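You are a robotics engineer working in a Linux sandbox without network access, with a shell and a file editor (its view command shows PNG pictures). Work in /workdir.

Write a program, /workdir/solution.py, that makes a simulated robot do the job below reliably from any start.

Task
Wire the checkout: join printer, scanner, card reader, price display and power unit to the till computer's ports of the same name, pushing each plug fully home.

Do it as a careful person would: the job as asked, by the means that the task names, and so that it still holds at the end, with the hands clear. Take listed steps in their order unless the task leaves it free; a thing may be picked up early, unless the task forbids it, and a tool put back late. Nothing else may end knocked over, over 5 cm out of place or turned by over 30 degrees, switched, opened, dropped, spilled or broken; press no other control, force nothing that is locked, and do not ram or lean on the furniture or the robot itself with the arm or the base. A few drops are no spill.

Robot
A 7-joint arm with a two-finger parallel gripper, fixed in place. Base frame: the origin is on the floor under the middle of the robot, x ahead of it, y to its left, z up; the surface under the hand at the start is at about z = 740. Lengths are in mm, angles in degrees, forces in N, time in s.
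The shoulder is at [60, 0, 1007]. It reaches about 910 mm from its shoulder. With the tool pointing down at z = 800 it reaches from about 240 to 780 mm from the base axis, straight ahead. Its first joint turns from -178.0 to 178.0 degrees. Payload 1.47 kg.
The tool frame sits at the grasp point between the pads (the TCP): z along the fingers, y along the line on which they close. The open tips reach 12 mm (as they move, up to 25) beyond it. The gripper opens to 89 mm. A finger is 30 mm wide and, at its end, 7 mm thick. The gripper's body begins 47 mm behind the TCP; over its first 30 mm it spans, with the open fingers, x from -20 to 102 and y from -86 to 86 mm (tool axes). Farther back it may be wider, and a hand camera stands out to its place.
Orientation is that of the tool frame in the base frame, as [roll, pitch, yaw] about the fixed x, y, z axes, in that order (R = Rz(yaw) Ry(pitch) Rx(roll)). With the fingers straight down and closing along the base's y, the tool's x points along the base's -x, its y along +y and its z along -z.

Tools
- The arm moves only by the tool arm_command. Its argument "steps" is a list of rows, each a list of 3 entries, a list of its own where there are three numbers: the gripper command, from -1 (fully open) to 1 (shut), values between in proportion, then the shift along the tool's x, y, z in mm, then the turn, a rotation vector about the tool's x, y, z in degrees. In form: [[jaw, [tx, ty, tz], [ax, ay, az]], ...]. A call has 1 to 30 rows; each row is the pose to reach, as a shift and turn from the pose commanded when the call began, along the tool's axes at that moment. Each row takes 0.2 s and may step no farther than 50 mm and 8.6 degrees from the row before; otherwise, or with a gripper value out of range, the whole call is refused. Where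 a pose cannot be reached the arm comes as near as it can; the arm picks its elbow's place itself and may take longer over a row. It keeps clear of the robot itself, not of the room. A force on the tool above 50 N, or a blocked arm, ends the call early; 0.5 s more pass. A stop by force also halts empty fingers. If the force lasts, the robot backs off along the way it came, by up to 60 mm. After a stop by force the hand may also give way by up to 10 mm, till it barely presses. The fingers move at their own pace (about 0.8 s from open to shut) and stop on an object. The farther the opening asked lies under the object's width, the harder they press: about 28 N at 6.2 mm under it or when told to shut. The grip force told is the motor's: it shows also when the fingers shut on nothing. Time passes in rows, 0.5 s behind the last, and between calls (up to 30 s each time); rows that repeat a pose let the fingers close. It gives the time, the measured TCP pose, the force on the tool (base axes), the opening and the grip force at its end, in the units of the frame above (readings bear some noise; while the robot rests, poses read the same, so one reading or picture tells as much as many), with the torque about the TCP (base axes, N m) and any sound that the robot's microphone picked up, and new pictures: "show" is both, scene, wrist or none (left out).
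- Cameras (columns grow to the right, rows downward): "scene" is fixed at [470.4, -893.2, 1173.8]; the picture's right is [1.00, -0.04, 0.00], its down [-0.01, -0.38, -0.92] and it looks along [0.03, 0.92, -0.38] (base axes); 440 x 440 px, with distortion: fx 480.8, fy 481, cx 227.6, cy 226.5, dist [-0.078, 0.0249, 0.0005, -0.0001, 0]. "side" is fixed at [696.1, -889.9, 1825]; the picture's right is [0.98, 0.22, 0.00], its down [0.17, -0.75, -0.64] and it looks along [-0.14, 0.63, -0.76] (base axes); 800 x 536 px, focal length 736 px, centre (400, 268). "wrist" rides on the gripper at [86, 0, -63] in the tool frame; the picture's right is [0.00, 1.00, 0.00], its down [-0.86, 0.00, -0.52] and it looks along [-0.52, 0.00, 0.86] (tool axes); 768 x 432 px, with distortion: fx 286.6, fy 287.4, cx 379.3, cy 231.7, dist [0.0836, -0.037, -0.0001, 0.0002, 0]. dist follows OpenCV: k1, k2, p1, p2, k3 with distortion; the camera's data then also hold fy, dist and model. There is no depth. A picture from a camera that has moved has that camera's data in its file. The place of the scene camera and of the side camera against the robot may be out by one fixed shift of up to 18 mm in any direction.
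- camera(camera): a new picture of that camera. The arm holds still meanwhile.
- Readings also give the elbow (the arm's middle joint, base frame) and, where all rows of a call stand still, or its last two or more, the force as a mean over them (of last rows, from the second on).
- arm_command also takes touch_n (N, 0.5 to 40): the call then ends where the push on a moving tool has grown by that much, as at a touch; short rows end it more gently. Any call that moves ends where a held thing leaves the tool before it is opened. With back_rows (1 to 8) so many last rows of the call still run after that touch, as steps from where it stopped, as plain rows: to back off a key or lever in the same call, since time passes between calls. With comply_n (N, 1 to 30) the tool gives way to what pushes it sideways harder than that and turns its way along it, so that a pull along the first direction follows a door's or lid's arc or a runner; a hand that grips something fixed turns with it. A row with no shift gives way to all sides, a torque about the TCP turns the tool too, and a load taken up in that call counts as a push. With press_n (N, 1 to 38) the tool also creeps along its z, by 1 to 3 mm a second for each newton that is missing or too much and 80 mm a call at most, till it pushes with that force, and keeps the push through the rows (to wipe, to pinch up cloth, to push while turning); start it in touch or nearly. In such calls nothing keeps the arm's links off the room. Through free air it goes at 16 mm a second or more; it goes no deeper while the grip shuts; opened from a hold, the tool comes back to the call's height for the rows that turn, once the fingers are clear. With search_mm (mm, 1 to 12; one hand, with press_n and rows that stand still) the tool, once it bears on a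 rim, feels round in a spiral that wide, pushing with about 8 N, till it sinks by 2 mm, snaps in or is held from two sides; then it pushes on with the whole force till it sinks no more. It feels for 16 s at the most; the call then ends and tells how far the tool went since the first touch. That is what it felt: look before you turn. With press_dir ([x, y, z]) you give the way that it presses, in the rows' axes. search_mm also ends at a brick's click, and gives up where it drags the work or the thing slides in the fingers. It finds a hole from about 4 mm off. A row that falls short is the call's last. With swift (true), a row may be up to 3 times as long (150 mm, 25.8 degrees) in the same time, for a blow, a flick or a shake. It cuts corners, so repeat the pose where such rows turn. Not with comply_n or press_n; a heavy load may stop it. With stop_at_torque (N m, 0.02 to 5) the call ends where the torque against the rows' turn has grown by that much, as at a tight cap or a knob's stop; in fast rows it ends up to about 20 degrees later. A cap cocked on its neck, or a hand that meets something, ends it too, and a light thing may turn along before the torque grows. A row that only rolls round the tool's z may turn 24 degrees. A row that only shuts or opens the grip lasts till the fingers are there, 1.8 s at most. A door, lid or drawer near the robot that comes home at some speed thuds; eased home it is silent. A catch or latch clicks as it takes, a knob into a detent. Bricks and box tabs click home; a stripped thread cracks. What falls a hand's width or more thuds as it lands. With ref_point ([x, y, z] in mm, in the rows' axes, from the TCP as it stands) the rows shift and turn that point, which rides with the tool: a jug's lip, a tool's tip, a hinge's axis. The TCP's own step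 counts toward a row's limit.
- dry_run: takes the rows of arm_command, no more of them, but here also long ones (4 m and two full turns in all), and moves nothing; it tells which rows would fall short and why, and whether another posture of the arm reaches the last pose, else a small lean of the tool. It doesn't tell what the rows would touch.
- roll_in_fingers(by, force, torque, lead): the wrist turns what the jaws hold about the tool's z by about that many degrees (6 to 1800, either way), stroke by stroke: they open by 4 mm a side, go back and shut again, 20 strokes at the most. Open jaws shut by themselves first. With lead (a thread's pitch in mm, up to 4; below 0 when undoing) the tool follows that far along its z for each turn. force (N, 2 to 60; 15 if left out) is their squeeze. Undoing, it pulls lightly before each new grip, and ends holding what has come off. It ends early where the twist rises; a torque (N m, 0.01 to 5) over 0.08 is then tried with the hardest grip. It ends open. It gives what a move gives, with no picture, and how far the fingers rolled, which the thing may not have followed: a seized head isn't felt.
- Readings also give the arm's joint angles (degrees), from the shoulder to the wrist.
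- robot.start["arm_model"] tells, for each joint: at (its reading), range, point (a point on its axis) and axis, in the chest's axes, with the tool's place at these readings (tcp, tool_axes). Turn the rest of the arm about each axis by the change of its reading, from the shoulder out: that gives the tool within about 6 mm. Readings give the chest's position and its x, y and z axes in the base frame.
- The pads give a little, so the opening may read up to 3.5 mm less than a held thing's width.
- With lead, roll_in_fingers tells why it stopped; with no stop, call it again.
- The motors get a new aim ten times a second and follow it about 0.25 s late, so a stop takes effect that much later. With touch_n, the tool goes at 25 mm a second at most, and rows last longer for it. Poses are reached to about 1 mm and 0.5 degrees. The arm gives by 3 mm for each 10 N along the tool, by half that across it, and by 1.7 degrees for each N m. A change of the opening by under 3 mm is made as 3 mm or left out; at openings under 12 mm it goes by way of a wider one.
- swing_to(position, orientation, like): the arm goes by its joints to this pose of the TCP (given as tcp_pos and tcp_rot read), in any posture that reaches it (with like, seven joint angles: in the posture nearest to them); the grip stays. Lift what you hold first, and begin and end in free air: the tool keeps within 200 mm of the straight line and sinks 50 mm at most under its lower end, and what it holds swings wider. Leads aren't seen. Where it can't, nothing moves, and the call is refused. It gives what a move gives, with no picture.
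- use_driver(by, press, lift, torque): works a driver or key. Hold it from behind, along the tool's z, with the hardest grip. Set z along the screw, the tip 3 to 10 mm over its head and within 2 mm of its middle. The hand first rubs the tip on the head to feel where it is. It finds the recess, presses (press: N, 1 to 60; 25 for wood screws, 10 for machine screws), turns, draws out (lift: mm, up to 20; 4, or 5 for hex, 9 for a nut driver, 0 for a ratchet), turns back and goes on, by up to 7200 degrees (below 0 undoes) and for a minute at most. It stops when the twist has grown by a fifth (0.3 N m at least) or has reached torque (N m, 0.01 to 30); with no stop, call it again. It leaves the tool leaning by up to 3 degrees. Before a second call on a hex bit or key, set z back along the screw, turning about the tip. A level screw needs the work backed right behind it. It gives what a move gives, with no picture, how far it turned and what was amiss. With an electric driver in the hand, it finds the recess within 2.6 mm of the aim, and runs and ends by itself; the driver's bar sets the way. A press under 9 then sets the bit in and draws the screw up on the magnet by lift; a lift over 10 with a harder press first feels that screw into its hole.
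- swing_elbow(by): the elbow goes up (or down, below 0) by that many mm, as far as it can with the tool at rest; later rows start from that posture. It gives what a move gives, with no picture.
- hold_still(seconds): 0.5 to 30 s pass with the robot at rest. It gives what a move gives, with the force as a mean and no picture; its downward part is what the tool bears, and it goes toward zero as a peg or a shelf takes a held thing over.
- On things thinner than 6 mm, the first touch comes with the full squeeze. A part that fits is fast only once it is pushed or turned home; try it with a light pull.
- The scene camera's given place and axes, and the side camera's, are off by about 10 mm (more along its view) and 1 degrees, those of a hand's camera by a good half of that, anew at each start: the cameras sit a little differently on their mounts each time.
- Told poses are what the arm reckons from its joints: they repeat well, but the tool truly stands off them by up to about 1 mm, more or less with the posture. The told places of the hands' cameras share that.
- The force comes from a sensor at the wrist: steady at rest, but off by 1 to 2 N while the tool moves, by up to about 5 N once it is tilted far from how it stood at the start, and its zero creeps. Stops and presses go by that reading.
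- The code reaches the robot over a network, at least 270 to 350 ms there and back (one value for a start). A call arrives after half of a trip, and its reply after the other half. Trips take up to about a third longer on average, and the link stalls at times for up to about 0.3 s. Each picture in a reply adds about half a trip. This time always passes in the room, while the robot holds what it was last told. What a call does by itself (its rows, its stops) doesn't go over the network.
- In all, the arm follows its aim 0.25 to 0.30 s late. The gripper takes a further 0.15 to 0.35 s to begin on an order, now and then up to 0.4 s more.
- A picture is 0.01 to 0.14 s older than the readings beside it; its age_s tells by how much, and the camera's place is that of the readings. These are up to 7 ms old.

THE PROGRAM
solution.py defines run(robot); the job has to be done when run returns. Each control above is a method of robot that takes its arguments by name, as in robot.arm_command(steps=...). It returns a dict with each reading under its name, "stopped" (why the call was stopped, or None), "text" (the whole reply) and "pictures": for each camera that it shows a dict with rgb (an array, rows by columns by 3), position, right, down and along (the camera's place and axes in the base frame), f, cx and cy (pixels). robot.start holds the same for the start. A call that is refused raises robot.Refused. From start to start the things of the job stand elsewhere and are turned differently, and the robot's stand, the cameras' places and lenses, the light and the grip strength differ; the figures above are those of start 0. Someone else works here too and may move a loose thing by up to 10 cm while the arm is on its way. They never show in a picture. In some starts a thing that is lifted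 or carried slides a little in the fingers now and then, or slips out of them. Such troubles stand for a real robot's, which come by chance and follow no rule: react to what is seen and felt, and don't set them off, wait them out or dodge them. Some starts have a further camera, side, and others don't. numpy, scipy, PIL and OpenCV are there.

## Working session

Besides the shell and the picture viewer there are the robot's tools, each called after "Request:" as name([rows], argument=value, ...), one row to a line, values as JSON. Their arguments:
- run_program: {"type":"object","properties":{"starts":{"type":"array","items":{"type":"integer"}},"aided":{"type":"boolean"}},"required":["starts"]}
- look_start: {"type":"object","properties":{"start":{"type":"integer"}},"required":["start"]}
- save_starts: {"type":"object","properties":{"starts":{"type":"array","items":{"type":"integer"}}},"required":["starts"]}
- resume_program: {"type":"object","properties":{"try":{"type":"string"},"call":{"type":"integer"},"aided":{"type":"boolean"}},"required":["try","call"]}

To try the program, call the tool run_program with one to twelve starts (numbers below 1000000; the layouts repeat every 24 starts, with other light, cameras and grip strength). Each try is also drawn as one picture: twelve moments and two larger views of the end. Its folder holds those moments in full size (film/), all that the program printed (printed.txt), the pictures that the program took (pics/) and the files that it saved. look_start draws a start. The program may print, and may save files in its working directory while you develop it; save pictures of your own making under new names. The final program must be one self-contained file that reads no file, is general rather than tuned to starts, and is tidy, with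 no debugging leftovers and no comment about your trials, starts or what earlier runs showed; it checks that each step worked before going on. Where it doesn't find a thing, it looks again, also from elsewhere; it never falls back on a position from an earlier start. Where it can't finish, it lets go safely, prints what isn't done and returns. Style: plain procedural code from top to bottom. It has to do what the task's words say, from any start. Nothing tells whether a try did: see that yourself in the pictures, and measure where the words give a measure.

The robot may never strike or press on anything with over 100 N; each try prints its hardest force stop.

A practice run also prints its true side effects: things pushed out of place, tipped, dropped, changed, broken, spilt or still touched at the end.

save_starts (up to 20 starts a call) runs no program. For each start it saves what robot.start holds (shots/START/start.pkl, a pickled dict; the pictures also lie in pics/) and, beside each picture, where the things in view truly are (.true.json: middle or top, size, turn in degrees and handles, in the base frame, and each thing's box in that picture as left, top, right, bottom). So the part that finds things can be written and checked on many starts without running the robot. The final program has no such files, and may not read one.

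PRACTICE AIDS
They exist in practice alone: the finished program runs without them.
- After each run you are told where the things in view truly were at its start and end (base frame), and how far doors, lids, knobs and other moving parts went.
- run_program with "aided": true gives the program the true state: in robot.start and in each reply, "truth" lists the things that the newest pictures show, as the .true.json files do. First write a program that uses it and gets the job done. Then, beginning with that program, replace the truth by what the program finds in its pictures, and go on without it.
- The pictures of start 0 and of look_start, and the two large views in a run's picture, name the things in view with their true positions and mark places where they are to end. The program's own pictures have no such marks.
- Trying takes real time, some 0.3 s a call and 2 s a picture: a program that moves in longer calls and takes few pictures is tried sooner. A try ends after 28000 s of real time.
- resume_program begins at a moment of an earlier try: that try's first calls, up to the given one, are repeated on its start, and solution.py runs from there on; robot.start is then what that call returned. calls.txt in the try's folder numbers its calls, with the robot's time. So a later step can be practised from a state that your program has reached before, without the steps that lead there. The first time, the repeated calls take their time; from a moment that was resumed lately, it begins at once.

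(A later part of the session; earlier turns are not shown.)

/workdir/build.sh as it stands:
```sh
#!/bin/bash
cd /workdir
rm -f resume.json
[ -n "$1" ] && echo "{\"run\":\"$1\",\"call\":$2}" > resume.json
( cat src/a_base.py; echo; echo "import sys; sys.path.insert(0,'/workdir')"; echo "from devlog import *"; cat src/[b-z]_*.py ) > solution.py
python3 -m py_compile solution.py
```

```bash
cd /workdir && cat src/f_table.py src/g_hand.py; cat sum.sh
```

```text
CELL = 2.0


def seat_of(port, out=0.0):
    """Middle of a plug that is home in this port, or that much further out."""
    return port["place"] - [BODY[0] + out, 0, 0]


def ports_of(work, colour):
    return [port for port in work["ports"] if port["colour"] == colour]


def open_ports(work, colour):
    return [port for port in ports_of(work, colour) if not port["done"]]


def share_in(work, picture, colour):
    return lead_share(picture, work["table_colour"], colour)


def table_rgb(work, picture, points):
    """The picture's colours at these places, just above the table."""
    image = cv2.GaussianBlur(picture["rgb"].astype(np.float32), (0, 0), 0.6)
    return sample(image, project(picture, work["mount"], np.insert(points, 2, TABLE_Z + 3, axis=-1)))


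def covered_points(work, picture, low, high):
    """Points of the table between the corners low and high, by the lead that covers them; "other" is any bulky thing."""
    points = np.stack(np.meshgrid(np.arange(low[0], high[0], CELL), np.arange(low[1], high[1], CELL), indexing="ij"), -1)
    rgb = table_rgb(work, picture, points)
    colours, in_view = log_colour(rgb) - work["table_colour"], rgb.min(-1) > 0
    lighter = colours[..., 2] - cv2.blur(colours[..., 2], (21, 21))
    strange = (np.linalg.norm(colours[..., :2], axis=-1) > 0.3) & in_view
    covered = {"other": points[cv2.morphologyEx(strange.astype(np.uint8), cv2.MORPH_OPEN, np.ones((17, 17))) > 0]}
    for colour in ORDER:
        along, aside = toward(colours, (0, 0), TINT[colour])
        tinted = (along > (0.55 if colour == "white" else 0.25)) & (aside < 0.38 * along) & in_view
        if colour in ("white", "blue"):
            tinted &= lighter > 0.1 if colour == "white" else (lighter < 0) | (along > 0.6)
        covered[colour] = points[tinted]
    return covered


def longest_run(points):
    """Those of the points that hang together like a lead: long, thin and broken by short gaps only."""
    if len(points) < 20:
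        return points[:0]
    cells = tuple(np.round((points - points.min(0)) / CELL).astype(int).T + 10)
    image = np.zeros(np.max(cells, 1) + 11, np.float32)
    image[cells] = 1
    image[cv2.dilate(cv2.blur(image, (23, 23)), np.ones((45, 45))) > 0.85] = 0
    image[cv2.blur(image, (5, 5)) < 0.14] = 0
    labels = cv2.connectedComponents(cv2.dilate(image.astype(np.uint8), np.ones((15, 15))))[1][cells] * (image[cells] > 0)
    sizes = np.bincount(labels, labels > 0)
    points = points[sizes[labels] > max(0.3 * sizes.max(), 60)]
    return points[::1 + len(points) // 2000]


def line_through(points):
    return points.mean(0), np.linalg.svd(points - points.mean(0), full_matrices=False)[2][0]


def walk_cord(cord, start):
    """How far each point of a cord is from start, measured along the cord, and the point before it on that way."""
    apart = cdist(cord, cord)
    hops = np.maximum(minimum_spanning_tree(np.triu(apart)).toarray(), apart * (apart < 1.5 * CELL))
    return dijkstra(hops, False, np.argmin(np.linalg.norm(cord - start, axis=1)), return_predecessors=True)


def course_of(cord, ends):
    """The middle line of a cord in even steps, between its ends as far as they are known."""
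    lengths, before = walk_cord(cord, ends[0] if ends else cord[np.argmax(walk_cord(cord, cord[0])[0])])
    path = [np.argmin(np.linalg.norm(cord - ends[1], axis=1)) if len(ends) > 1 else np.argmax(lengths)]
    while before[path[-1]] >= 0:
        path.append(before[path[-1]])
    course = np.array([cord[near].mean(0) for near in cKDTree(cord).query_ball_point(cord[path], 4.5)])
    along = np.r_[0, np.cumsum(np.linalg.norm(np.diff(course, axis=0), axis=1))]
    course = np.transpose([np.interp(np.arange(0, along[-1] + 2 * CELL, CELL), along, part) for part in course.T])
    return gaussian_filter1d(course, 1.5, 0, mode="nearest")


def crossings(first, second):
    """The places where one course passes from one side of another to its other side."""
    apart, nearest = cKDTree(second).query(first)
    aside = np.sum((first - second[nearest]) * direction(yaw_of(np.gradient(second, axis=0)) + 90)[nearest], 1)
    clear = np.flatnonzero(np.abs(aside) > 1.2)
    return [first[a] + (first[b] - first[a]) * aside[a] / (aside[a] - aside[b]) for a, b in zip(clear, clear[1:])
            if aside[a] * aside[b] < 0 and max(apart[a], apart[b]) < 5]


def unlikeness(work, picture, place, course, cord):
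    """How much the colour at a crossing differs from that of this cord close by."""
    shown = np.argsort(np.linalg.norm(course - place, axis=1) + 100 * (distance_to([cord], course) > CELL))[:20]
    rgb = table_rgb(work, picture, np.vstack([place, course[shown]])[None])[0]
    return np.linalg.norm(np.median(rgb[1:], 0) - rgb[0])


def loose_plugs(work, picture, colour, low, high):
    """Plugs of this colour that the picture shows on the table, as (quality, pose)."""
    seats = [project(picture, work["mount"], seat_of(port)) for port in ports_of(work, colour) if port["done"]]
    return [(quality, pose) for quality, pose in plugs_on_table(picture, work["mount"], share_in(work, picture, colour), low, high)
            if quality > 1.5 and pose[0] < high[0]
            and all(np.linalg.norm(project(picture, work["mount"], pose[:3]) - seat) > 9 for seat in seats)]


def table_pictures(work, aside):
    """Pictures from above that cover the table between them, each with the corners of its part."""
    right, left = work["ports"][0]["place"][1] - 200, work["ports"][-1]["place"][1] + FREE_BESIDE
    middle, front = (right + left) / 2, work["face_x"] - 12
    split = front - 330
    parts = [(middle - 210, -1, (split, right), (front, middle)), (middle, -15, (TABLE_EDGE_X, right), (split, left)),
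             (middle + 210, -1, (split, middle), (front, left))]
    views = []
    for y, lean, low, high in parts[::1 if work["aim"][0][1] < middle else -1]:
        axes = hand_axes(0, lean)
        eye = np.array([front - 318 + 0.4 * abs(aside), y + aside, TABLE_Z + 420 - 0.5 * abs(aside)])
        pose = eye - axes @ work["camera_in_hand"], axes
        if swing(work, pose, work["side"]) or swing(work, pose, -work["side"]) or travel(work, pose):
            views.append((hand_picture(work), np.array(low), np.array(high)))
    return views


def read_table(work, views):
    """For each lead, the points that it covers, its loose plugs, the leads that lie on it and where it lies on others."""
    work.setdefault("table_colour", table_colour(views[0][0]))
    parts = [covered_points(work, *view) for view in views]
    leads = {}
    for colour in ORDER:
        found, plugs = [], []
        for picture, low, high in views if open_ports(work, colour) else []:
            found += loose_plugs(work, picture, colour, low - [30, 60], np.minimum(high + 60, [work["face_x"] - 12, np.inf]))
        points = np.vstack([part[colour] for part in parts])
        if colour == "white":
            points = points[distance_to([leads["blue"]["cord"]], points) > 5]
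        cord = longest_run(points[points[:, 1] > work["ports"][0]["place"][1] - 100])
        for _, pose in sorted(found, key=lambda plug: -plug[0]):
            on_cord = np.sum(np.linalg.norm(cord - pose[:2], axis=1) < 60) > 10
            if on_cord and len(plugs) < len(open_ports(work, colour)) and all(np.linalg.norm(pose[:2] - other[:2]) > 18 for other in plugs):
                plugs.append(pose)
        leads[colour] = {"cord": cord, "plugs": plugs, "under": [], "over": []}
    things = np.vstack([part["other"] for part in parts])
    work["things"] = things[distance_to([lead["cord"] for lead in leads.values()], things) > 22]
    note_crossings(work, leads, views)
    return leads


def note_crossings(work, leads, views):
    """Notes for each lead which others lie on it, and where it lies on others."""
    courses = {}
    for colour, lead in leads.items():
        ends = [port["place"][:2] for port in ports_of(work, colour) if port["done"]]
        ends += [plug[:2] + BODY[0] * direction(plug[3]) for plug in lead["plugs"]]
        if len(lead["cord"]) > 40:
            courses[colour] = course_of(lead["cord"], ends)
    for pair in combinations(courses, 2):
        for place in crossings(courses[pair[0]], courses[pair[1]]):
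            picture = min(views, key=lambda view: np.linalg.norm(np.clip(place, view[1], view[2]) - place))[0]
            top, bottom = sorted(pair, key=lambda name: unlikeness(work, picture, place, courses[name], leads[name]["cord"]))
            both = np.vstack([courses[top], courses[bottom]])
            if distance_to([leads[name]["cord"] for name in pair], both[np.linalg.norm(both - place, axis=1) < 12]).max() < 11:
                leads[bottom]["under"].append(top)
                leads[top]["over"].append((bottom, place))


def distance_to(groups, points):
    """How far each point is from the nearest one in these groups of points."""
    return cKDTree(np.vstack([np.full(2, -1000.0)] + list(groups))).query(points)[0]


def plug_points(lead):
    return [plug[:2] + np.outer([-10, 5, BODY[0] + 9], direction(plug[3])) for plug in lead["plugs"]]


def clutter(work, leads, colour):
    """The groups of points that other leads and things cover."""
    others = [lead for name, lead in leads.items() if name != colour]
    return [work["things"]] + [lead["cord"] for lead in others] + [points for lead in others for points in plug_points(lead)]


FIRM_N = 33.0
SNAG_N = 14.0
NOSE = {"blue": 9.0, "green": 9.0, "yellow": 13.0, "white": 9.0, "red": 10.0}


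def grip_pose(plug, lean, back=0.0, gap=1.5):
    """Tool pose that takes a plug by its sides, with the fingers behind its front and gap above its underside."""
    sine, cosine = np.sin(np.radians(lean)), np.cos(np.radians(lean))
    ahead = BODY[0] - 4 - back - FINGER_TIP * sine - FINGER_HALF * cosine
    place = plug[:3] + ahead * turn("z", plug[3])[:, 0]
    place[2] = max(TABLE_Z + gap, plug[2] - BODY[2] + 1) + FINGER_TIP * cosine + FINGER_HALF * abs(sine)
    return place, hand_axes(plug[3], lean)


def hold_of(tool, plug):
    """How a plug sits in the hand: its middle in the tool's axes, and the hand's lean against it."""
    nose = tool[1].T @ plug_axes(plug)[:, 0]
    return tool[1].T @ (plug[:3] - tool[0]), np.degrees(np.arctan2(nose[2], -nose[0]))


def tool_for(hold, middle, yaw=0.0):
    """Tool pose that brings the held plug level to this place."""
    axes = hand_axes(yaw, hold[1])
    return middle - axes @ hold[0], axes


def held_plug(work, hold):
    place, axes = tool_pose(work["reply"])
    yaw, drop, roll = Rotation.from_matrix(axes @ hand_axes(0, hold[1]).T).as_euler("ZYX", degrees=True)
    return np.r_[place + axes @ hold[0], yaw, -drop, roll]


def is_holding(work):
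    return 17 < work["reply"]["grip_width"] < 21


def measure_hold(work, colour, hold):
    """The hold as the newest picture shows it, allowing for a plug that has slid or tipped in the fingers."""
    picture = hand_picture(work)
    views = [(picture, share_in(work, picture, colour))]
    fits = []
    for tip, sink, forward in ((0, 0, 0), (0, 3, 0), (0, 0, 4), (0, 0, -4), (12, 3, 0), (24, 5, 0), (-12, 0, 0)):
        guess = held_plug(work, (hold[0] + [-forward, 0, sink], hold[1] - tip))
        plug, seen = fit_plug(views, work["mount"], guess, np.array([3, 3, 3, 0.2, 6, 0.2]), (6, 3, 1.5))
        fits.append((seen + (0.12 if not fits else 0) - 0.04 * max(0, held_plug(work, hold)[4] - plug[4] - 3), plug))
    say('  fits', np.array([fit[0] for fit in fits]) * 100)
    quality, plug = max(fits, key=lambda fit: fit[0])
    return hold_of(tool_pose(work["reply"]), plug) if quality > 0.35 else hold


def carry_path(work, hold, plug, middle, yaw):
    """Tool poses that bring a held plug in an arc over the other leads to middle, turning it to yaw."""
    way = middle - plug[:3]
    arc = np.clip(0.4 * np.linalg.norm(way[:2]) - 30, 0, 80)
    path = []
    for part in np.linspace(0.04, 1, 9):
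        place = plug[:3] + way * part
        place[2] = max(middle[2], LYING_Z + 45) + arc * np.sqrt(4 * part * (1 - part))
        pose = tool_for(hold, place, plug[3] + (yaw - plug[3]) * min(1, 1.25 * part))
        path.append(shifted(pose, x=min(0, room_ahead(work, pose) - 4)))
    return path


def plan_grip(work, plug, middle, yaw, port=None):
    """Lean, setback and elbow side with which a plug is taken and brought to middle, or None."""
    for lean in (15, 20, 25, 30, 8) + (() if port else (0, -12)):
        back = next((back for back in (0, 4, 8) if room_ahead(work, grip_pose(plug, lean, back)) > 2), None)
        if back is None:
            continue
        grip = grip_pose(plug, lean, back)
        hold = hold_of(grip, plug)
        poses = [tool_for((hold[0], hold[1] - 2), seat_of(port, -6))] if port else []
        poses += [grip, shifted(grip, z=40)] + carry_path(work, hold, plug, middle, yaw)[::2]
        side = side_for(work, poses, (plug[3], yaw))
        if side and all(room_aside(work, pose) > 0 for pose in poses):
            return lean, back, side
    return None


def let_go(work):
    """Opens the hand with no push left on it and draws it up."""
    if np.linalg.norm(work["reply"]["contact_force"]) > 3:
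        move(work, [tool_pose(work["reply"])])
    move(work, [work["aim"]], READY_MM)
    move(work, [shifted(work["aim"], x=-3, z=20), shifted(work["aim"], x=-8, z=45)], pace=15)


def cords_beside(work, picture, colour, plug):
    """Whether another lead lies where the fingers come down beside this plug."""
    covered = covered_points(work, picture, plug[:2] - 40, plug[:2] + 40)
    points = np.vstack([covered[other] for other in ORDER if other != colour])
    along, aside = ((points - plug[:2]) @ plug_axes(plug)[:2, :2]).T
    return np.sum((-22 < along) & (along < 4) & (11 < np.abs(aside)) & (np.abs(aside) < 25)) > 5


def lay_flat(work, plug):
    """Tips over a held plug that stood on its edge, to the other side each time."""
    work["tip"] = -work["tip"]
    middle, lying = np.r_[plug[:2], TABLE_Z + BODY[1]], work["aim"]
    roll = Rotation.from_rotvec(work["tip"] * np.r_[direction(plug[3]), 0], degrees=True).as_matrix()
    tipped = middle + roll @ (lying[0] - middle) + [0, 0, 9], roll @ lying[1]
    say('  lay flat', work["tip"])
    if room_ahead(work, tipped) > 5 and room_aside(work, tipped) > 0:
        move(work, [shifted(lying, z=25), shifted(tipped, z=16)], pace=10)
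        move(work, [tipped], pace=4, touch_n=3)
    move(work, [work["aim"]], 19.0)
    place, axes = work["aim"]
    move(work, [(place - 35 * axes[:, 2], axes), shifted(lying, z=60)], pace=10)


def take_plug(work, colour, plug, lean, back, side):
    """Takes a plug after a last look at it; gives its pose and the hold, or None."""
    picture = look_from(work, shifted(grip_pose(plug, lean, back), z=40), side)
    if picture is None:
        return None
    hemmed = False
    if plug[2] < PORT_Z - 10:
        share = share_in(work, picture, colour)
        plug, seen = fit_plug([(picture, share)], work["mount"], plug, np.array([6, 6, 1, 10, 3, 2]), (12, 6, 3, 1.5))
        say('  hover', plug, seen, plug_likeness(picture, work["mount"], share, plug))
        if seen < 0.4 or plug_likeness(picture, work["mount"], share, plug) < 0.6:
            return None
        hemmed = cords_beside(work, picture, colour, plug)
    grip = grip_pose(plug, lean, back, 4.5 if hemmed else 1.5)
    if room_ahead(work, grip) < 0:
        return None
    move(work, [shifted(grip, z=16)], pace=15)
    move(work, [grip], pace=5, touch_n=4)
    if work["aim"][0][2] < grip[0][2] + 4:
        move(work, [work["aim"]], 0.0)
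    if abs(work["reply"]["grip_width"] - 2 * BODY[2]) < 1.5:
        lay_flat(work, plug)
        return None
    if not is_holding(work) or hemmed and work["reply"]["grip_width"] > 2 * BODY[1] + 0.55:
        say('  no hold', work["reply"]["grip_width"])
        let_go(work)
        return None
    middle, tilt = hold_of(tool_pose(work["reply"]), plug)
    return plug, (middle * [1, 0, 1], tilt)


def put_down(work, hold, middle, yaw):
    pose = tool_for(hold, middle, yaw)
    move(work, [raised(pose, work["aim"][0][2]), shifted(pose, z=15)], pace=20)
    move(work, [shifted(pose, z=0.5)], pace=4, touch_n=3)
    let_go(work)


def push_on(work, unloaded, give_up_if_stiff):
    """Pushes the held plug on in short steps, yielding sideways, till it snaps in or the push is as firm as allowed."""
    track = []
    for _ in range(20):
        force, pose = work["reply"]["contact_force"] - unloaded, tool_pose(work["reply"])
        track += [pose[0][0]] if -force[0] > 9 else []
        stiff = give_up_if_stiff and -force[0] > 19 and track[-1] - track[0] < 0.7
        if "snap" in work["heard"] or not is_holding(work) or stiff or -force[0] > FIRM_N or room_ahead(work, pose) < -3:
            return
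        give = 0.2 * (force[1:] - np.clip(force[1:], -1, 1))
        ahead = np.clip((12 + force[0]) / 3, 1.4, 4) if np.linalg.norm(give) < 0.7 else 0.5
        move(work, [shifted(work["aim"], ahead, *give)], pace=1.5)
        say('  push', SEAT[0] - held_plug(work, SEAT[1])[:3], work["reply"]['contact_force'])


def push_home(work, port, hold):
    """Brings the held plug into its port, feeling for the hole if it meets the rim; tells whether it snapped in."""
    nose = NOSE[port["colour"]]
    before, seated = (tool_for(hold, seat_of(port, out)) for out in (nose + 4, 1))
    move(work, [raised(shifted(before, x=-10), work["aim"][0][2]), shifted(before, x=-8), before], pace=10)
    settle(work, before)
    unloaded = np.array(work["reply"]["contact_force"])
    work["heard"] = work["heard"].replace("snap", "")
    move(work, [seated], pace=1.5, touch_n=12)
    say('  in', seat_of(port) - held_plug(work, hold)[:3], work["reply"]['contact_force']); SEAT[:] = seat_of(port), hold
    push_on(work, unloaded, True)
    if is_holding(work) and "snap" not in work["heard"]:
        move(work, [tool_pose(work["reply"])])
        move(work, [work["aim"]], pause=2, press_n=11, press_dir=work["aim"][1][0].tolist(), search_mm=5)
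        found, to_nose = held_plug(work, hold), np.array([BODY[0] + nose - 2, 0, 0])
        move(work, [tool_for(hold, found[:3] + plug_axes(found) @ to_nose - to_nose)], pace=1, touch_n=12)
        push_on(work, unloaded, False)
    return "snap" in work["heard"]


def gap_at(work, picture, port):
    """How far the picture shows a plug standing out from its seat in this port, or None with no plug there."""
    share = share_in(work, picture, port["colour"])
    outs = np.arange(-2.0, 16.0)
    rear = np.array([[[x - out - BODY[0], y, -BODY[2]] for out in outs for y in (-7.5, -6.5, 6.5, 7.5)] for x in (1, -4)])
    inside, outside = sample(share, project(picture, work["mount"], seat_of(port) + rear)).reshape(2, -1, 4).mean(2)
    guess = np.r_[seat_of(port, outs[np.argmax(cv2.blur(inside - outside, (1, 3)))]), 0, 0, 0]
    plug, seen = fit_plug([(picture, share)], work["mount"], guess, np.array([3, 1, 0.3, 1, 0.5, 1]), (3, 2, 1.5))
    likeness = plug_likeness(picture, work["mount"], share, plug)
    say('  gap', port['colour'], seat_of(port)[0] - plug[0], seen, likeness, seat_of(port)[0] - guess[0], (inside - outside).max())
    return seat_of(port)[0] - plug[0] if likeness > 0.68 else None
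#!/bin/bash
# short account of runs
for d in $(for r in "$@"; do ls -d /workdir/runs/$r*; done); do echo "## $(basename $d)"; grep -h -v -e '^  push' -e '^  fits' -e '^  in ' -e '^  hover' -e '^  hold' -e '^  gap' -e 'heard: snap$' -e 'changed by as much' -e '^  cord True' $d/log.txt | sed 's/^== step \([0-9]*\) call \([0-9]*\).*/[\1]/; s/^plan \([a-z]\)[a-z]* \[\([0-9-]*\)[.0-9]* \([0-9-]*\)[.0-9]* [0-9.]* \([0-9-]*\)[.0-9]*\] \([0-9-]*\)[.0-9]* True (\([0-9]*\), \([0-9]\), \(-*1\))/\1(\2,\3,\4)>\5/; s/^park \([a-z]\)[a-z]* \([a-z]\).*/park-\1\2/; s/^tug \([a-z]\)[a-z]* .*/tug-\1/; s/^ports \([0-9]*\).*/P\1/; s/out of reach, approached as far as the arm can: row [0-9]* (row [0-9]*:/REACH/; s/(1 is at the shoulder)//' | sed 's/^plan \([a-z]\)[a-z]* .* False (.*/regrip-\1/; s/^unwind \([a-z]\).*/unwind-\1/; s/^\([a-z]\)([0-9,-]*)>/\1>/' | cut -c1-150 | tr '\n' ' ' | tr -s ' ' | cut -c1-2500; echo; grep -h -A12 Traceback $d/printed.txt | tail -3 | cut -c1-200; done
```

```bash
cd /workdir && ./build.sh && echo built
```

```text
built
```

Request:
run_program(starts=[54,78,56,57,58,59,60,85], aided=true)

```text
start 54: the program ran to its end; ended at 810 s after 334 calls; force stops 0; side effects: none; picture: runs/023_start54/film.png
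truly, at the start (base frame, mm): blue lead middle [526.0, 327.0, 743.0]; blue plug middle [652.0, 308.0, 746.0], turned -121.0 degrees; blue plug middle [603.0, 225.0, 746.0], turned -121.0 degrees; green lead middle [451.0, -157.0, 743.0]; green plug middle [524.0, -52.0, 747.0], turned -57.0 degrees; green plug middle [577.0, -132.0, 746.0], turned -57.0 degrees; yellow lead middle [541.0, 108.0, 743.0]; yellow plug middle [667.0, 142.0, 746.0], turned -97.0 degrees; yellow plug middle [655.0, 46.0, 746.0], turned -97.0 degrees; white lead middle [509.0, -304.0, 743.0]; white plug middle [637.0, -318.0, 746.0], turned -118.0 degrees; white plug middle [592.0, -402.0, 746.0], turned -118.0 degrees; red lead middle [567.0, -79.0, 746.0]; red plug middle [688.0, -66.0, 746.0], turned -99.0 degrees; red plug middle [673.0, -161.0, 746.0], turned -99.0 degrees
truly, at the end (base frame, mm): blue lead middle [590.0, 174.0, 752.0]; blue plug middle [696.0, 285.0, 770.0], turned -89.0 degrees; blue plug middle [696.0, 58.0, 770.0], turned -91.0 degrees; green lead middle [582.0, 90.0, 753.0]; green plug middle [696.0, 155.0, 771.0], turned -90.0 degrees; green plug middle [695.0, 11.0, 770.0], turned -90.0 degrees; yellow lead middle [586.0, -135.0, 751.0]; yellow plug middle [698.0, -35.0, 770.0], turned -90.0 degrees; yellow plug middle [698.0, -225.0, 770.0], turned -90.0 degrees; white lead middle [593.0, -202.0, 754.0]; white plug middle [696.0, -81.0, 771.0], turned -89.0 degrees; white plug middle [696.0, -325.0, 771.0], turned -91.0 degrees; red lead middle [607.0, -269.0, 757.0]; red plug middle [696.0, -127.0, 770.0], turned -90.0 degrees; red plug middle [697.0, -422.0, 770.0], turned -90.0 degrees
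All ten plugs are home.

start 78: the program ran to its end; ended at 776 s after 311 calls; force stops 0; side effects: none; picture: runs/023_start78/film.png
truly, at the start (base frame, mm): blue lead middle [526.0, 327.0, 743.0]; blue plug middle [652.0, 308.0, 746.0], turned -121.0 degrees; blue plug middle [603.0, 225.0, 746.0], turned -121.0 degrees; green lead middle [451.0, -157.0, 743.0]; green plug middle [524.0, -52.0, 747.0], turned -57.0 degrees; green plug middle [577.0, -132.0, 746.0], turned -57.0 degrees; yellow lead middle [541.0, 108.0, 743.0]; yellow plug middle [667.0, 142.0, 746.0], turned -97.0 degrees; yellow plug middle [655.0, 46.0, 746.0], turned -97.0 degrees; white lead middle [509.0, -304.0, 743.0]; white plug middle [637.0, -318.0, 746.0], turned -118.0 degrees; white plug middle [592.0, -402.0, 746.0], turned -118.0 degrees; red lead middle [567.0, -79.0, 746.0]; red plug middle [688.0, -66.0, 746.0], turned -99.0 degrees; red plug middle [673.0, -161.0, 746.0], turned -99.0 degrees
truly, at the end (base frame, mm): blue lead middle [590.0, 174.0, 752.0]; blue plug middle [696.0, 285.0, 770.0], turned -89.0 degrees; blue plug middle [696.0, 58.0, 770.0], turned -91.0 degrees; green lead middle [582.0, 89.0, 753.0]; green plug middle [695.0, 155.0, 771.0], turned -89.0 degrees; green plug middle [696.0, 11.0, 771.0], turned -90.0 degrees; yellow lead middle [586.0, -135.0, 751.0]; yellow plug middle [698.0, -35.0, 770.0], turned -89.0 degrees; yellow plug middle [698.0, -225.0, 770.0], turned -90.0 degrees; white lead middle [593.0, -201.0, 754.0]; white plug middle [696.0, -81.0, 771.0], turned -89.0 degrees; white plug middle [696.0, -324.0, 771.0], turned -91.0 degrees; red lead middle [606.0, -270.0, 757.0]; red plug middle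 [696.0, -127.0, 770.0], turned -90.0 degrees; red plug middle [696.0, -422.0, 771.0], turned -90.0 degrees
All ten plugs are home.

start 56: the program ran to its end; ended at 886 s after 353 calls; force stops 0; side effects: none; picture: runs/023_start56/film.png
truly, at the start (base frame, mm): blue lead middle [484.0, 283.0, 743.0]; blue plug middle [601.0, 334.0, 746.0], turned -89.0 degrees; blue plug middle [604.0, 238.0, 746.0], turned -89.0 degrees; green lead middle [427.0, -49.0, 743.0]; green plug middle [555.0, -54.0, 746.0], turned -114.0 degrees; green plug middle [516.0, -142.0, 746.0], turned -114.0 degrees; yellow lead middle [560.0, 131.0, 743.0]; yellow plug middle [685.0, 167.0, 746.0], turned -96.0 degrees; yellow plug middle [675.0, 71.0, 746.0], turned -96.0 degrees; white lead middle [523.0, -357.0, 743.0]; white plug middle [651.0, -362.0, 746.0], turned -114.0 degrees; white plug middle [612.0, -450.0, 746.0], turned -114.0 degrees; red lead middle [578.0, -149.0, 745.0]; red plug middle [646.0, -55.0, 746.0], turned -62.0 degrees; red plug middle [691.0, -140.0, 746.0], turned -61.0 degrees
truly, at the end (base frame, mm): blue lead middle [590.0, 173.0, 752.0]; blue plug middle [696.0, 285.0, 770.0], turned -88.0 degrees; blue plug middle [696.0, 58.0, 770.0], turned -91.0 degrees; green lead middle [582.0, 90.0, 753.0]; green plug middle [696.0, 155.0, 771.0], turned -89.0 degrees; green plug middle [695.0, 11.0, 771.0], turned -90.0 degrees; yellow lead middle [586.0, -134.0, 750.0]; yellow plug middle [698.0, -35.0, 770.0], turned -90.0 degrees; yellow plug middle [698.0, -225.0, 770.0], turned -91.0 degrees; white lead middle [594.0, -203.0, 753.0]; white plug middle [696.0, -81.0, 771.0], turned -89.0 degrees; white plug middle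 [696.0, -325.0, 771.0], turned -90.0 degrees; red lead middle [612.0, -269.0, 754.0]; red plug middle [696.0, -127.0, 770.0], turned -90.0 degrees; red plug middle [697.0, -422.0, 771.0], turned -90.0 degrees
All ten plugs are home.

start 57: the program ran to its end; ended at 908 s after 352 calls; force stops 0; side effects: none; picture: runs/023_start57/film.png
truly, at the start (base frame, mm): blue lead middle [478.0, 312.0, 743.0]; blue plug middle [607.0, 311.0, 746.0], turned -112.0 degrees; blue plug middle [570.0, 222.0, 747.0], turned -113.0 degrees; green lead middle [553.0, -70.0, 743.0]; green plug middle [674.0, -35.0, 746.0], turned -98.0 degrees; green plug middle [661.0, -130.0, 746.0], turned -98.0 degrees; yellow lead middle [530.0, 194.0, 743.0]; yellow plug middle [649.0, 246.0, 746.0], turned -88.0 degrees; yellow plug middle [652.0, 150.0, 746.0], turned -88.0 degrees; white lead middle [449.0, -109.0, 743.0]; white plug middle [577.0, -114.0, 746.0], turned -114.0 degrees; white plug middle [538.0, -201.0, 746.0], turned -114.0 degrees; red lead middle [542.0, 54.0, 743.0]; red plug middle [660.0, 105.0, 746.0], turned -89.0 degrees; red plug middle [662.0, 9.0, 746.0], turned -89.0 degrees; orange gum box middle [508.0, -460.0, 758.0], turned -92.0 degrees
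truly, at the end (base frame, mm): blue lead middle [591.0, 275.0, 751.0]; blue plug middle [696.0, 385.0, 770.0], turned -89.0 degrees; blue plug middle [696.0, 158.0, 770.0], turned -91.0 degrees; green lead middle [588.0, 162.0, 752.0]; green plug middle [696.0, 255.0, 771.0], turned -90.0 degrees; green plug middle [696.0, 111.0, 771.0], turned -90.0 degrees; yellow lead middle [586.0, -34.0, 751.0]; yellow plug middle [698.0, 65.0, 770.0], turned -90.0 degrees; yellow plug middle [698.0, -124.0, 770.0], turned -90.0 degrees; white lead middle [594.0, -104.0, 753.0]; white plug middle [695.0, 19.0, 771.0], turned -90.0 degrees; white plug middle [696.0, -225.0, 771.0], turned -91.0 degrees; red lead middle [607.0, -175.0, 753.0]; red plug middle [697.0, -27.0, 769.0], turned -90.0 degrees; red plug middle [696.0, -321.0, 770.0], turned -91.0 degrees
All ten plugs are home.

start 58: the program ran to its end; ended at 746 s after 316 calls; force stops 0; side effects: none; picture: runs/023_start58/film.png
truly, at the start (base frame, mm): blue lead middle [463.0, 223.0, 743.0]; blue plug middle [564.0, 302.0, 746.0], turned -74.0 degrees; blue plug middle [590.0, 209.0, 746.0], turned -74.0 degrees; green lead middle [441.0, -62.0, 743.0]; green plug middle [569.0, -51.0, 746.0], turned -107.0 degrees; green plug middle [541.0, -143.0, 746.0], turned -107.0 degrees; yellow lead middle [503.0, 51.0, 743.0]; yellow plug middle [597.0, 141.0, 746.0], turned -68.0 degrees; yellow plug middle [633.0, 51.0, 746.0], turned -68.0 degrees; white lead middle [545.0, -322.0, 743.0]; white plug middle [665.0, -279.0, 746.0], turned -93.0 degrees; white plug middle [661.0, -375.0, 746.0], turned -93.0 degrees; red lead middle [548.0, -72.0, 743.0]; red plug middle [658.0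, -25.0, 746.0], turned -82.0 degrees; red plug middle [671.0, -120.0, 746.0], turned -82.0 degrees
truly, at the end (base frame, mm): blue lead middle [590.0, 173.0, 753.0]; blue plug middle [696.0, 285.0, 770.0], turned -89.0 degrees; blue plug middle [696.0, 58.0, 770.0], turned -90.0 degrees; green lead middle [581.0, 88.0, 752.0]; green plug middle [696.0, 155.0, 771.0], turned -90.0 degrees; green plug middle [696.0, 11.0, 769.0], turned -90.0 degrees; yellow lead middle [586.0, -126.0, 752.0]; yellow plug middle [698.0, -35.0, 770.0], turned -90.0 degrees; yellow plug middle [698.0, -225.0, 770.0], turned -90.0 degrees; white lead middle [593.0, -203.0, 754.0]; white plug middle [696.0, -81.0, 771.0], turned -90.0 degrees; white plug middle [696.0, -325.0, 770.0], turned -90.0 degrees; red lead middle [607.0, -274.0, 754.0]; red plug middle [697.0, -127.0, 770.0], turned -90.0 degrees; red plug middle [697.0, -422.0, 770.0], turned -90.0 degrees
All ten plugs are home.

start 59: the program ran to its end; ended at 739 s after 298 calls; force stops 0; side effects: none; picture: runs/023_start59/film.png
truly, at the start (base frame, mm): blue lead middle [493.0, 371.0, 743.0]; blue plug middle [619.0, 395.0, 746.0], turned -101.0 degrees; blue plug middle [600.0, 301.0, 746.0], turned -101.0 degrees; green lead middle [553.0, -96.0, 743.0]; green plug middle [678.0, -69.0, 746.0], turned -100.0 degrees; green plug middle [662.0, -163.0, 746.0], turned -100.0 degrees; yellow lead middle [497.0, 148.0, 743.0]; yellow plug middle [585.0, 244.0, 746.0], turned -64.0 degrees; yellow plug middle [627.0, 158.0, 746.0], turned -64.0 degrees; white lead middle [531.0, -275.0, 743.0]; white plug middle [657.0, -252.0, 746.0], turned -102.0 degrees; white plug middle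 [637.0, -346.0, 746.0], turned -102.0 degrees; red lead middle [554.0, 44.0, 743.0]; red plug middle [680.0, 71.0, 746.0], turned -100.0 degrees; red plug middle [663.0, -24.0, 746.0], turned -100.0 degrees; orange gum box middle [508.0, -460.0, 758.0], turned -92.0 degrees
truly, at the end (base frame, mm): blue lead middle [590.0, 273.0, 753.0]; blue plug middle [696.0, 385.0, 770.0], turned -89.0 degrees; blue plug middle [696.0, 158.0, 771.0], turned -90.0 degrees; green lead middle [583.0, 176.0, 753.0]; green plug middle [696.0, 255.0, 771.0], turned -89.0 degrees; green plug middle [696.0, 111.0, 771.0], turned -90.0 degrees; yellow lead middle [586.0, -35.0, 751.0]; yellow plug middle [698.0, 65.0, 770.0], turned -90.0 degrees; yellow plug middle [698.0, -125.0, 770.0], turned -90.0 degrees; white lead middle [594.0, -103.0, 753.0]; white plug middle [696.0, 19.0, 771.0], turned -89.0 degrees; white plug middle [696.0, -225.0, 771.0], turned -90.0 degrees; red lead middle [608.0, -176.0, 755.0]; red plug middle [697.0, -27.0, 770.0], turned -90.0 degrees; red plug middle [697.0, -322.0, 771.0], turned -90.0 degrees
All ten plugs are home.

start 60: the program ran to its end; ended at 941 s after 367 calls; force stops 0; side effects: none; picture: runs/023_start60/film.png
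truly, at the start (base frame, mm): blue lead middle [557.0, 373.0, 743.0]; blue plug middle [683.0, 395.0, 746.0], turned -102.0 degrees; blue plug middle [663.0, 301.0, 746.0], turned -102.0 degrees; green lead middle [480.0, -194.0, 743.0]; green plug middle [550.0, -87.0, 746.0], turned -55.0 degrees; green plug middle [604.0, -166.0, 747.0], turned -55.0 degrees; yellow lead middle [464.0, 21.0, 743.0]; yellow plug middle [568.0, 99.0, 746.0], turned -75.0 degrees; yellow plug middle [593.0, 6.0, 746.0], turned -75.0 degrees; white lead middle [546.0, -235.0, 744.0]; white plug middle [672.0, -255.0, 746.0], turned -121.0 degrees; white plug middle [624.0, -338.0, 746.0], turned -121.0 degrees; red lead middle [568.0, 44.0, 747.0]; red plug middle [685.0, 84.0, 746.0], turned -93.0 degrees; red plug middle [681.0, -12.0, 746.0], turned -93.0 degrees
truly, at the end (base frame, mm): blue lead middle [590.0, 221.0, 752.0]; blue plug middle [696.0, 335.0, 770.0], turned -89.0 degrees; blue plug middle [696.0, 108.0, 770.0], turned -90.0 degrees; green lead middle [582.0, 129.0, 753.0]; green plug middle [696.0, 205.0, 771.0], turned -89.0 degrees; green plug middle [696.0, 61.0, 771.0], turned -90.0 degrees; yellow lead middle [586.0, -85.0, 752.0]; yellow plug middle [698.0, 15.0, 771.0], turned -90.0 degrees; yellow plug middle [698.0, -175.0, 770.0], turned -90.0 degrees; white lead middle [595.0, -150.0, 752.0]; white plug middle [696.0, -31.0, 770.0], turned -89.0 degrees; white plug middle [696.0, -275.0, 771.0], turned -90.0 degrees; red lead middle [607.0, -225.0, 754.0]; red plug middle [697.0, -77.0, 771.0], turned -90.0 degrees; red plug middle [696.0, -372.0, 771.0], turned -90.0 degrees
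All ten plugs are home.

start 85: the program ran to its end; ended at 909 s after 363 calls; force stops 0; side effects: none; picture: runs/023_start85/film.png
truly, at the start (base frame, mm): blue lead middle [485.0, 247.0, 743.0]; blue plug middle [582.0, 331.0, 746.0], turned -71.0 degrees; blue plug middle [613.0, 241.0, 746.0], turned -71.0 degrees; green lead middle [440.0, -48.0, 745.0]; green plug middle [574.0, -40.0, 746.0], turned -106.0 degrees; green plug middle [532.0, -132.0, 746.0], turned -107.0 degrees; yellow lead middle [504.0, 62.0, 743.0]; yellow plug middle [595.0, 163.0, 746.0], turned -63.0 degrees; yellow plug middle [628.0, 72.0, 746.0], turned -60.0 degrees; white lead middle [487.0, -317.0, 743.0]; white plug middle [610.0, -281.0, 746.0], turned -96.0 degrees; white plug middle [601.0, -376.0, 746.0], turned -96.0 degrees; red lead middle [538.0, -36.0, 743.0]; red plug middle [664.0, -8.0, 746.0], turned -94.0 degrees; red plug middle [647.0, -100.0, 746.0], turned -101.0 degrees; orange gum box middle [508.0, -560.0, 758.0], turned -92.0 degrees
truly, at the end (base frame, mm): blue lead middle [590.0, 169.0, 753.0]; blue plug middle [696.0, 285.0, 770.0], turned -89.0 degrees; blue plug middle [696.0, 58.0, 770.0], turned -91.0 degrees; green lead middle [582.0, 86.0, 753.0]; green plug middle [696.0, 155.0, 770.0], turned -89.0 degrees; green plug middle [696.0, 11.0, 771.0], turned -90.0 degrees; yellow lead middle [586.0, -136.0, 752.0]; yellow plug middle [698.0, -35.0, 770.0], turned -90.0 degrees; yellow plug middle [698.0, -225.0, 770.0], turned -90.0 degrees; white lead middle [593.0, -200.0, 754.0]; white plug middle [696.0, -81.0, 771.0], turned -89.0 degrees; white plug middle [696.0, -325.0, 771.0], turned -90.0 degrees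; red lead middle [607.0, -275.0, 754.0]; red plug middle [697.0, -127.0, 770.0], turned -90.0 degrees; red plug middle [697.0, -422.0, 770.0], turned -90.0 degrees
All ten plugs are home.
```

```bash
cd /workdir && cp -r src src_023 && ./sum.sh 023_ | sed 's/survey \[[0-9 ]*\] //g'
```

```text
## 023_start54
0.22 P18 [2] park-yb [3] b>285 [4] b>57 [5] park-gg [6] g>155 [7] g>11 [8] park-ry [9] y>-224 [10] y>-34 [11] w>-80 [12] w>-324 [13] r>-126 [14] regrip-r [15] r>-421 end calls 333 clock 806.80 real 837 cpu 48 done rwyrwygbgb 

## 023_start56
0.12 P18 [2] park-yb [3] b>285 [4] b>57 [5] park-gg [6] g>155 [7] g>12 [8] park-ry [9] y>-223 [10] y>-33 [11] w>-79 [12] regrip-w [13] w>-323 [14] r>-125 [15] regrip-r [16] r>-420 end calls 352 clock 882.50 real 887 cpu 53 done rwyrwygbgb 

## 023_start57
0.16 P19 [2] park-bb [3] park-yb [4] b>384 [5] b>156 [6] park-rg [7] g>254 [8] g>110 [9] park-wy [10] y>-125 [11] y>64 [12] w>-225 [13] w>18 [14] regrip-r [15] r>-322 [16] r>-27 end calls 351 clock 904.00 real 963 cpu 53 done rwyrwygbgb 

## 023_start58
0.12 P19 [2] park-yb #32 [305.1, -358.0, 830.5] F [-0.3, 0.0, -0.2] w 0.00 stopped in row 13: the held thing left the tool [3] b>284 [4] b>56 [5] park-rg [6] g>154 [7] g>10 [8] y>-35 [9] y>-225 [10] w>-325 [11] w>-81 [12] regrip-r [13] r>-422 [14] r>-127 end calls 315 clock 742.20 real 772 cpu 46 done rwyrwygbgb 

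## 023_start59
0.16 P19 [2] park-yb [3] b>386 [4] b>158 [5] g>256 [6] g>112 [7] park-ry [8] y>-123 [9] y>65 [10] w>20 [11] w>-223 [12] r>-25 [13] r>-321 end calls 297 clock 735.10 real 773 cpu 46 done rwyrwygbgb 

## 023_start60
0.25 P19 [2] unwind-g [3] park-rb [4] b>107 [5] b>335 [6] park-yg [7] park-wg [8] park-wg [9] g>205 [10] g>61 [11] y>-174 [12] y>15 [13] w>-30 #266 [692.6, -31.8, 795.8] F [-9.8, 1.8, 3.9] w 19.20 the tool went since the first touch: [0.6, -0.8, -0.2] [14] w>-274 [15] regrip-r [16] r>-371 [17] r>-76 end calls 366 clock 937.60 real 951 cpu 58 done rwyrwygbgb 

## 023_start78
0.28 P18 [2] park-yb [3] b>285 [4] b>56 [5] park-gg [6] g>155 [7] g>10 [8] park-ry [9] y>-226 [10] y>-35 [11] w>-81 [12] w>-326 [13] r>-127 [14] r>-423 end calls 310 clock 772.50 real 823 cpu 50 done rwyrwygbgb 

## 023_start85
0.16 P18 [2] unwind-y [3] park-gb [4] park-rb [5] park-yb [6] b>56 [7] b>284 [8] park-yg [9] g>154 [10] g>10 [11] y>-225 [12] y>-35 [13] w>-81 [14] w>-325 [15] regrip-r [16] r>-422 [17] r>-127 end calls 362 clock 905.40 real 937 cpu 58 done rwyrwygbgb 
```

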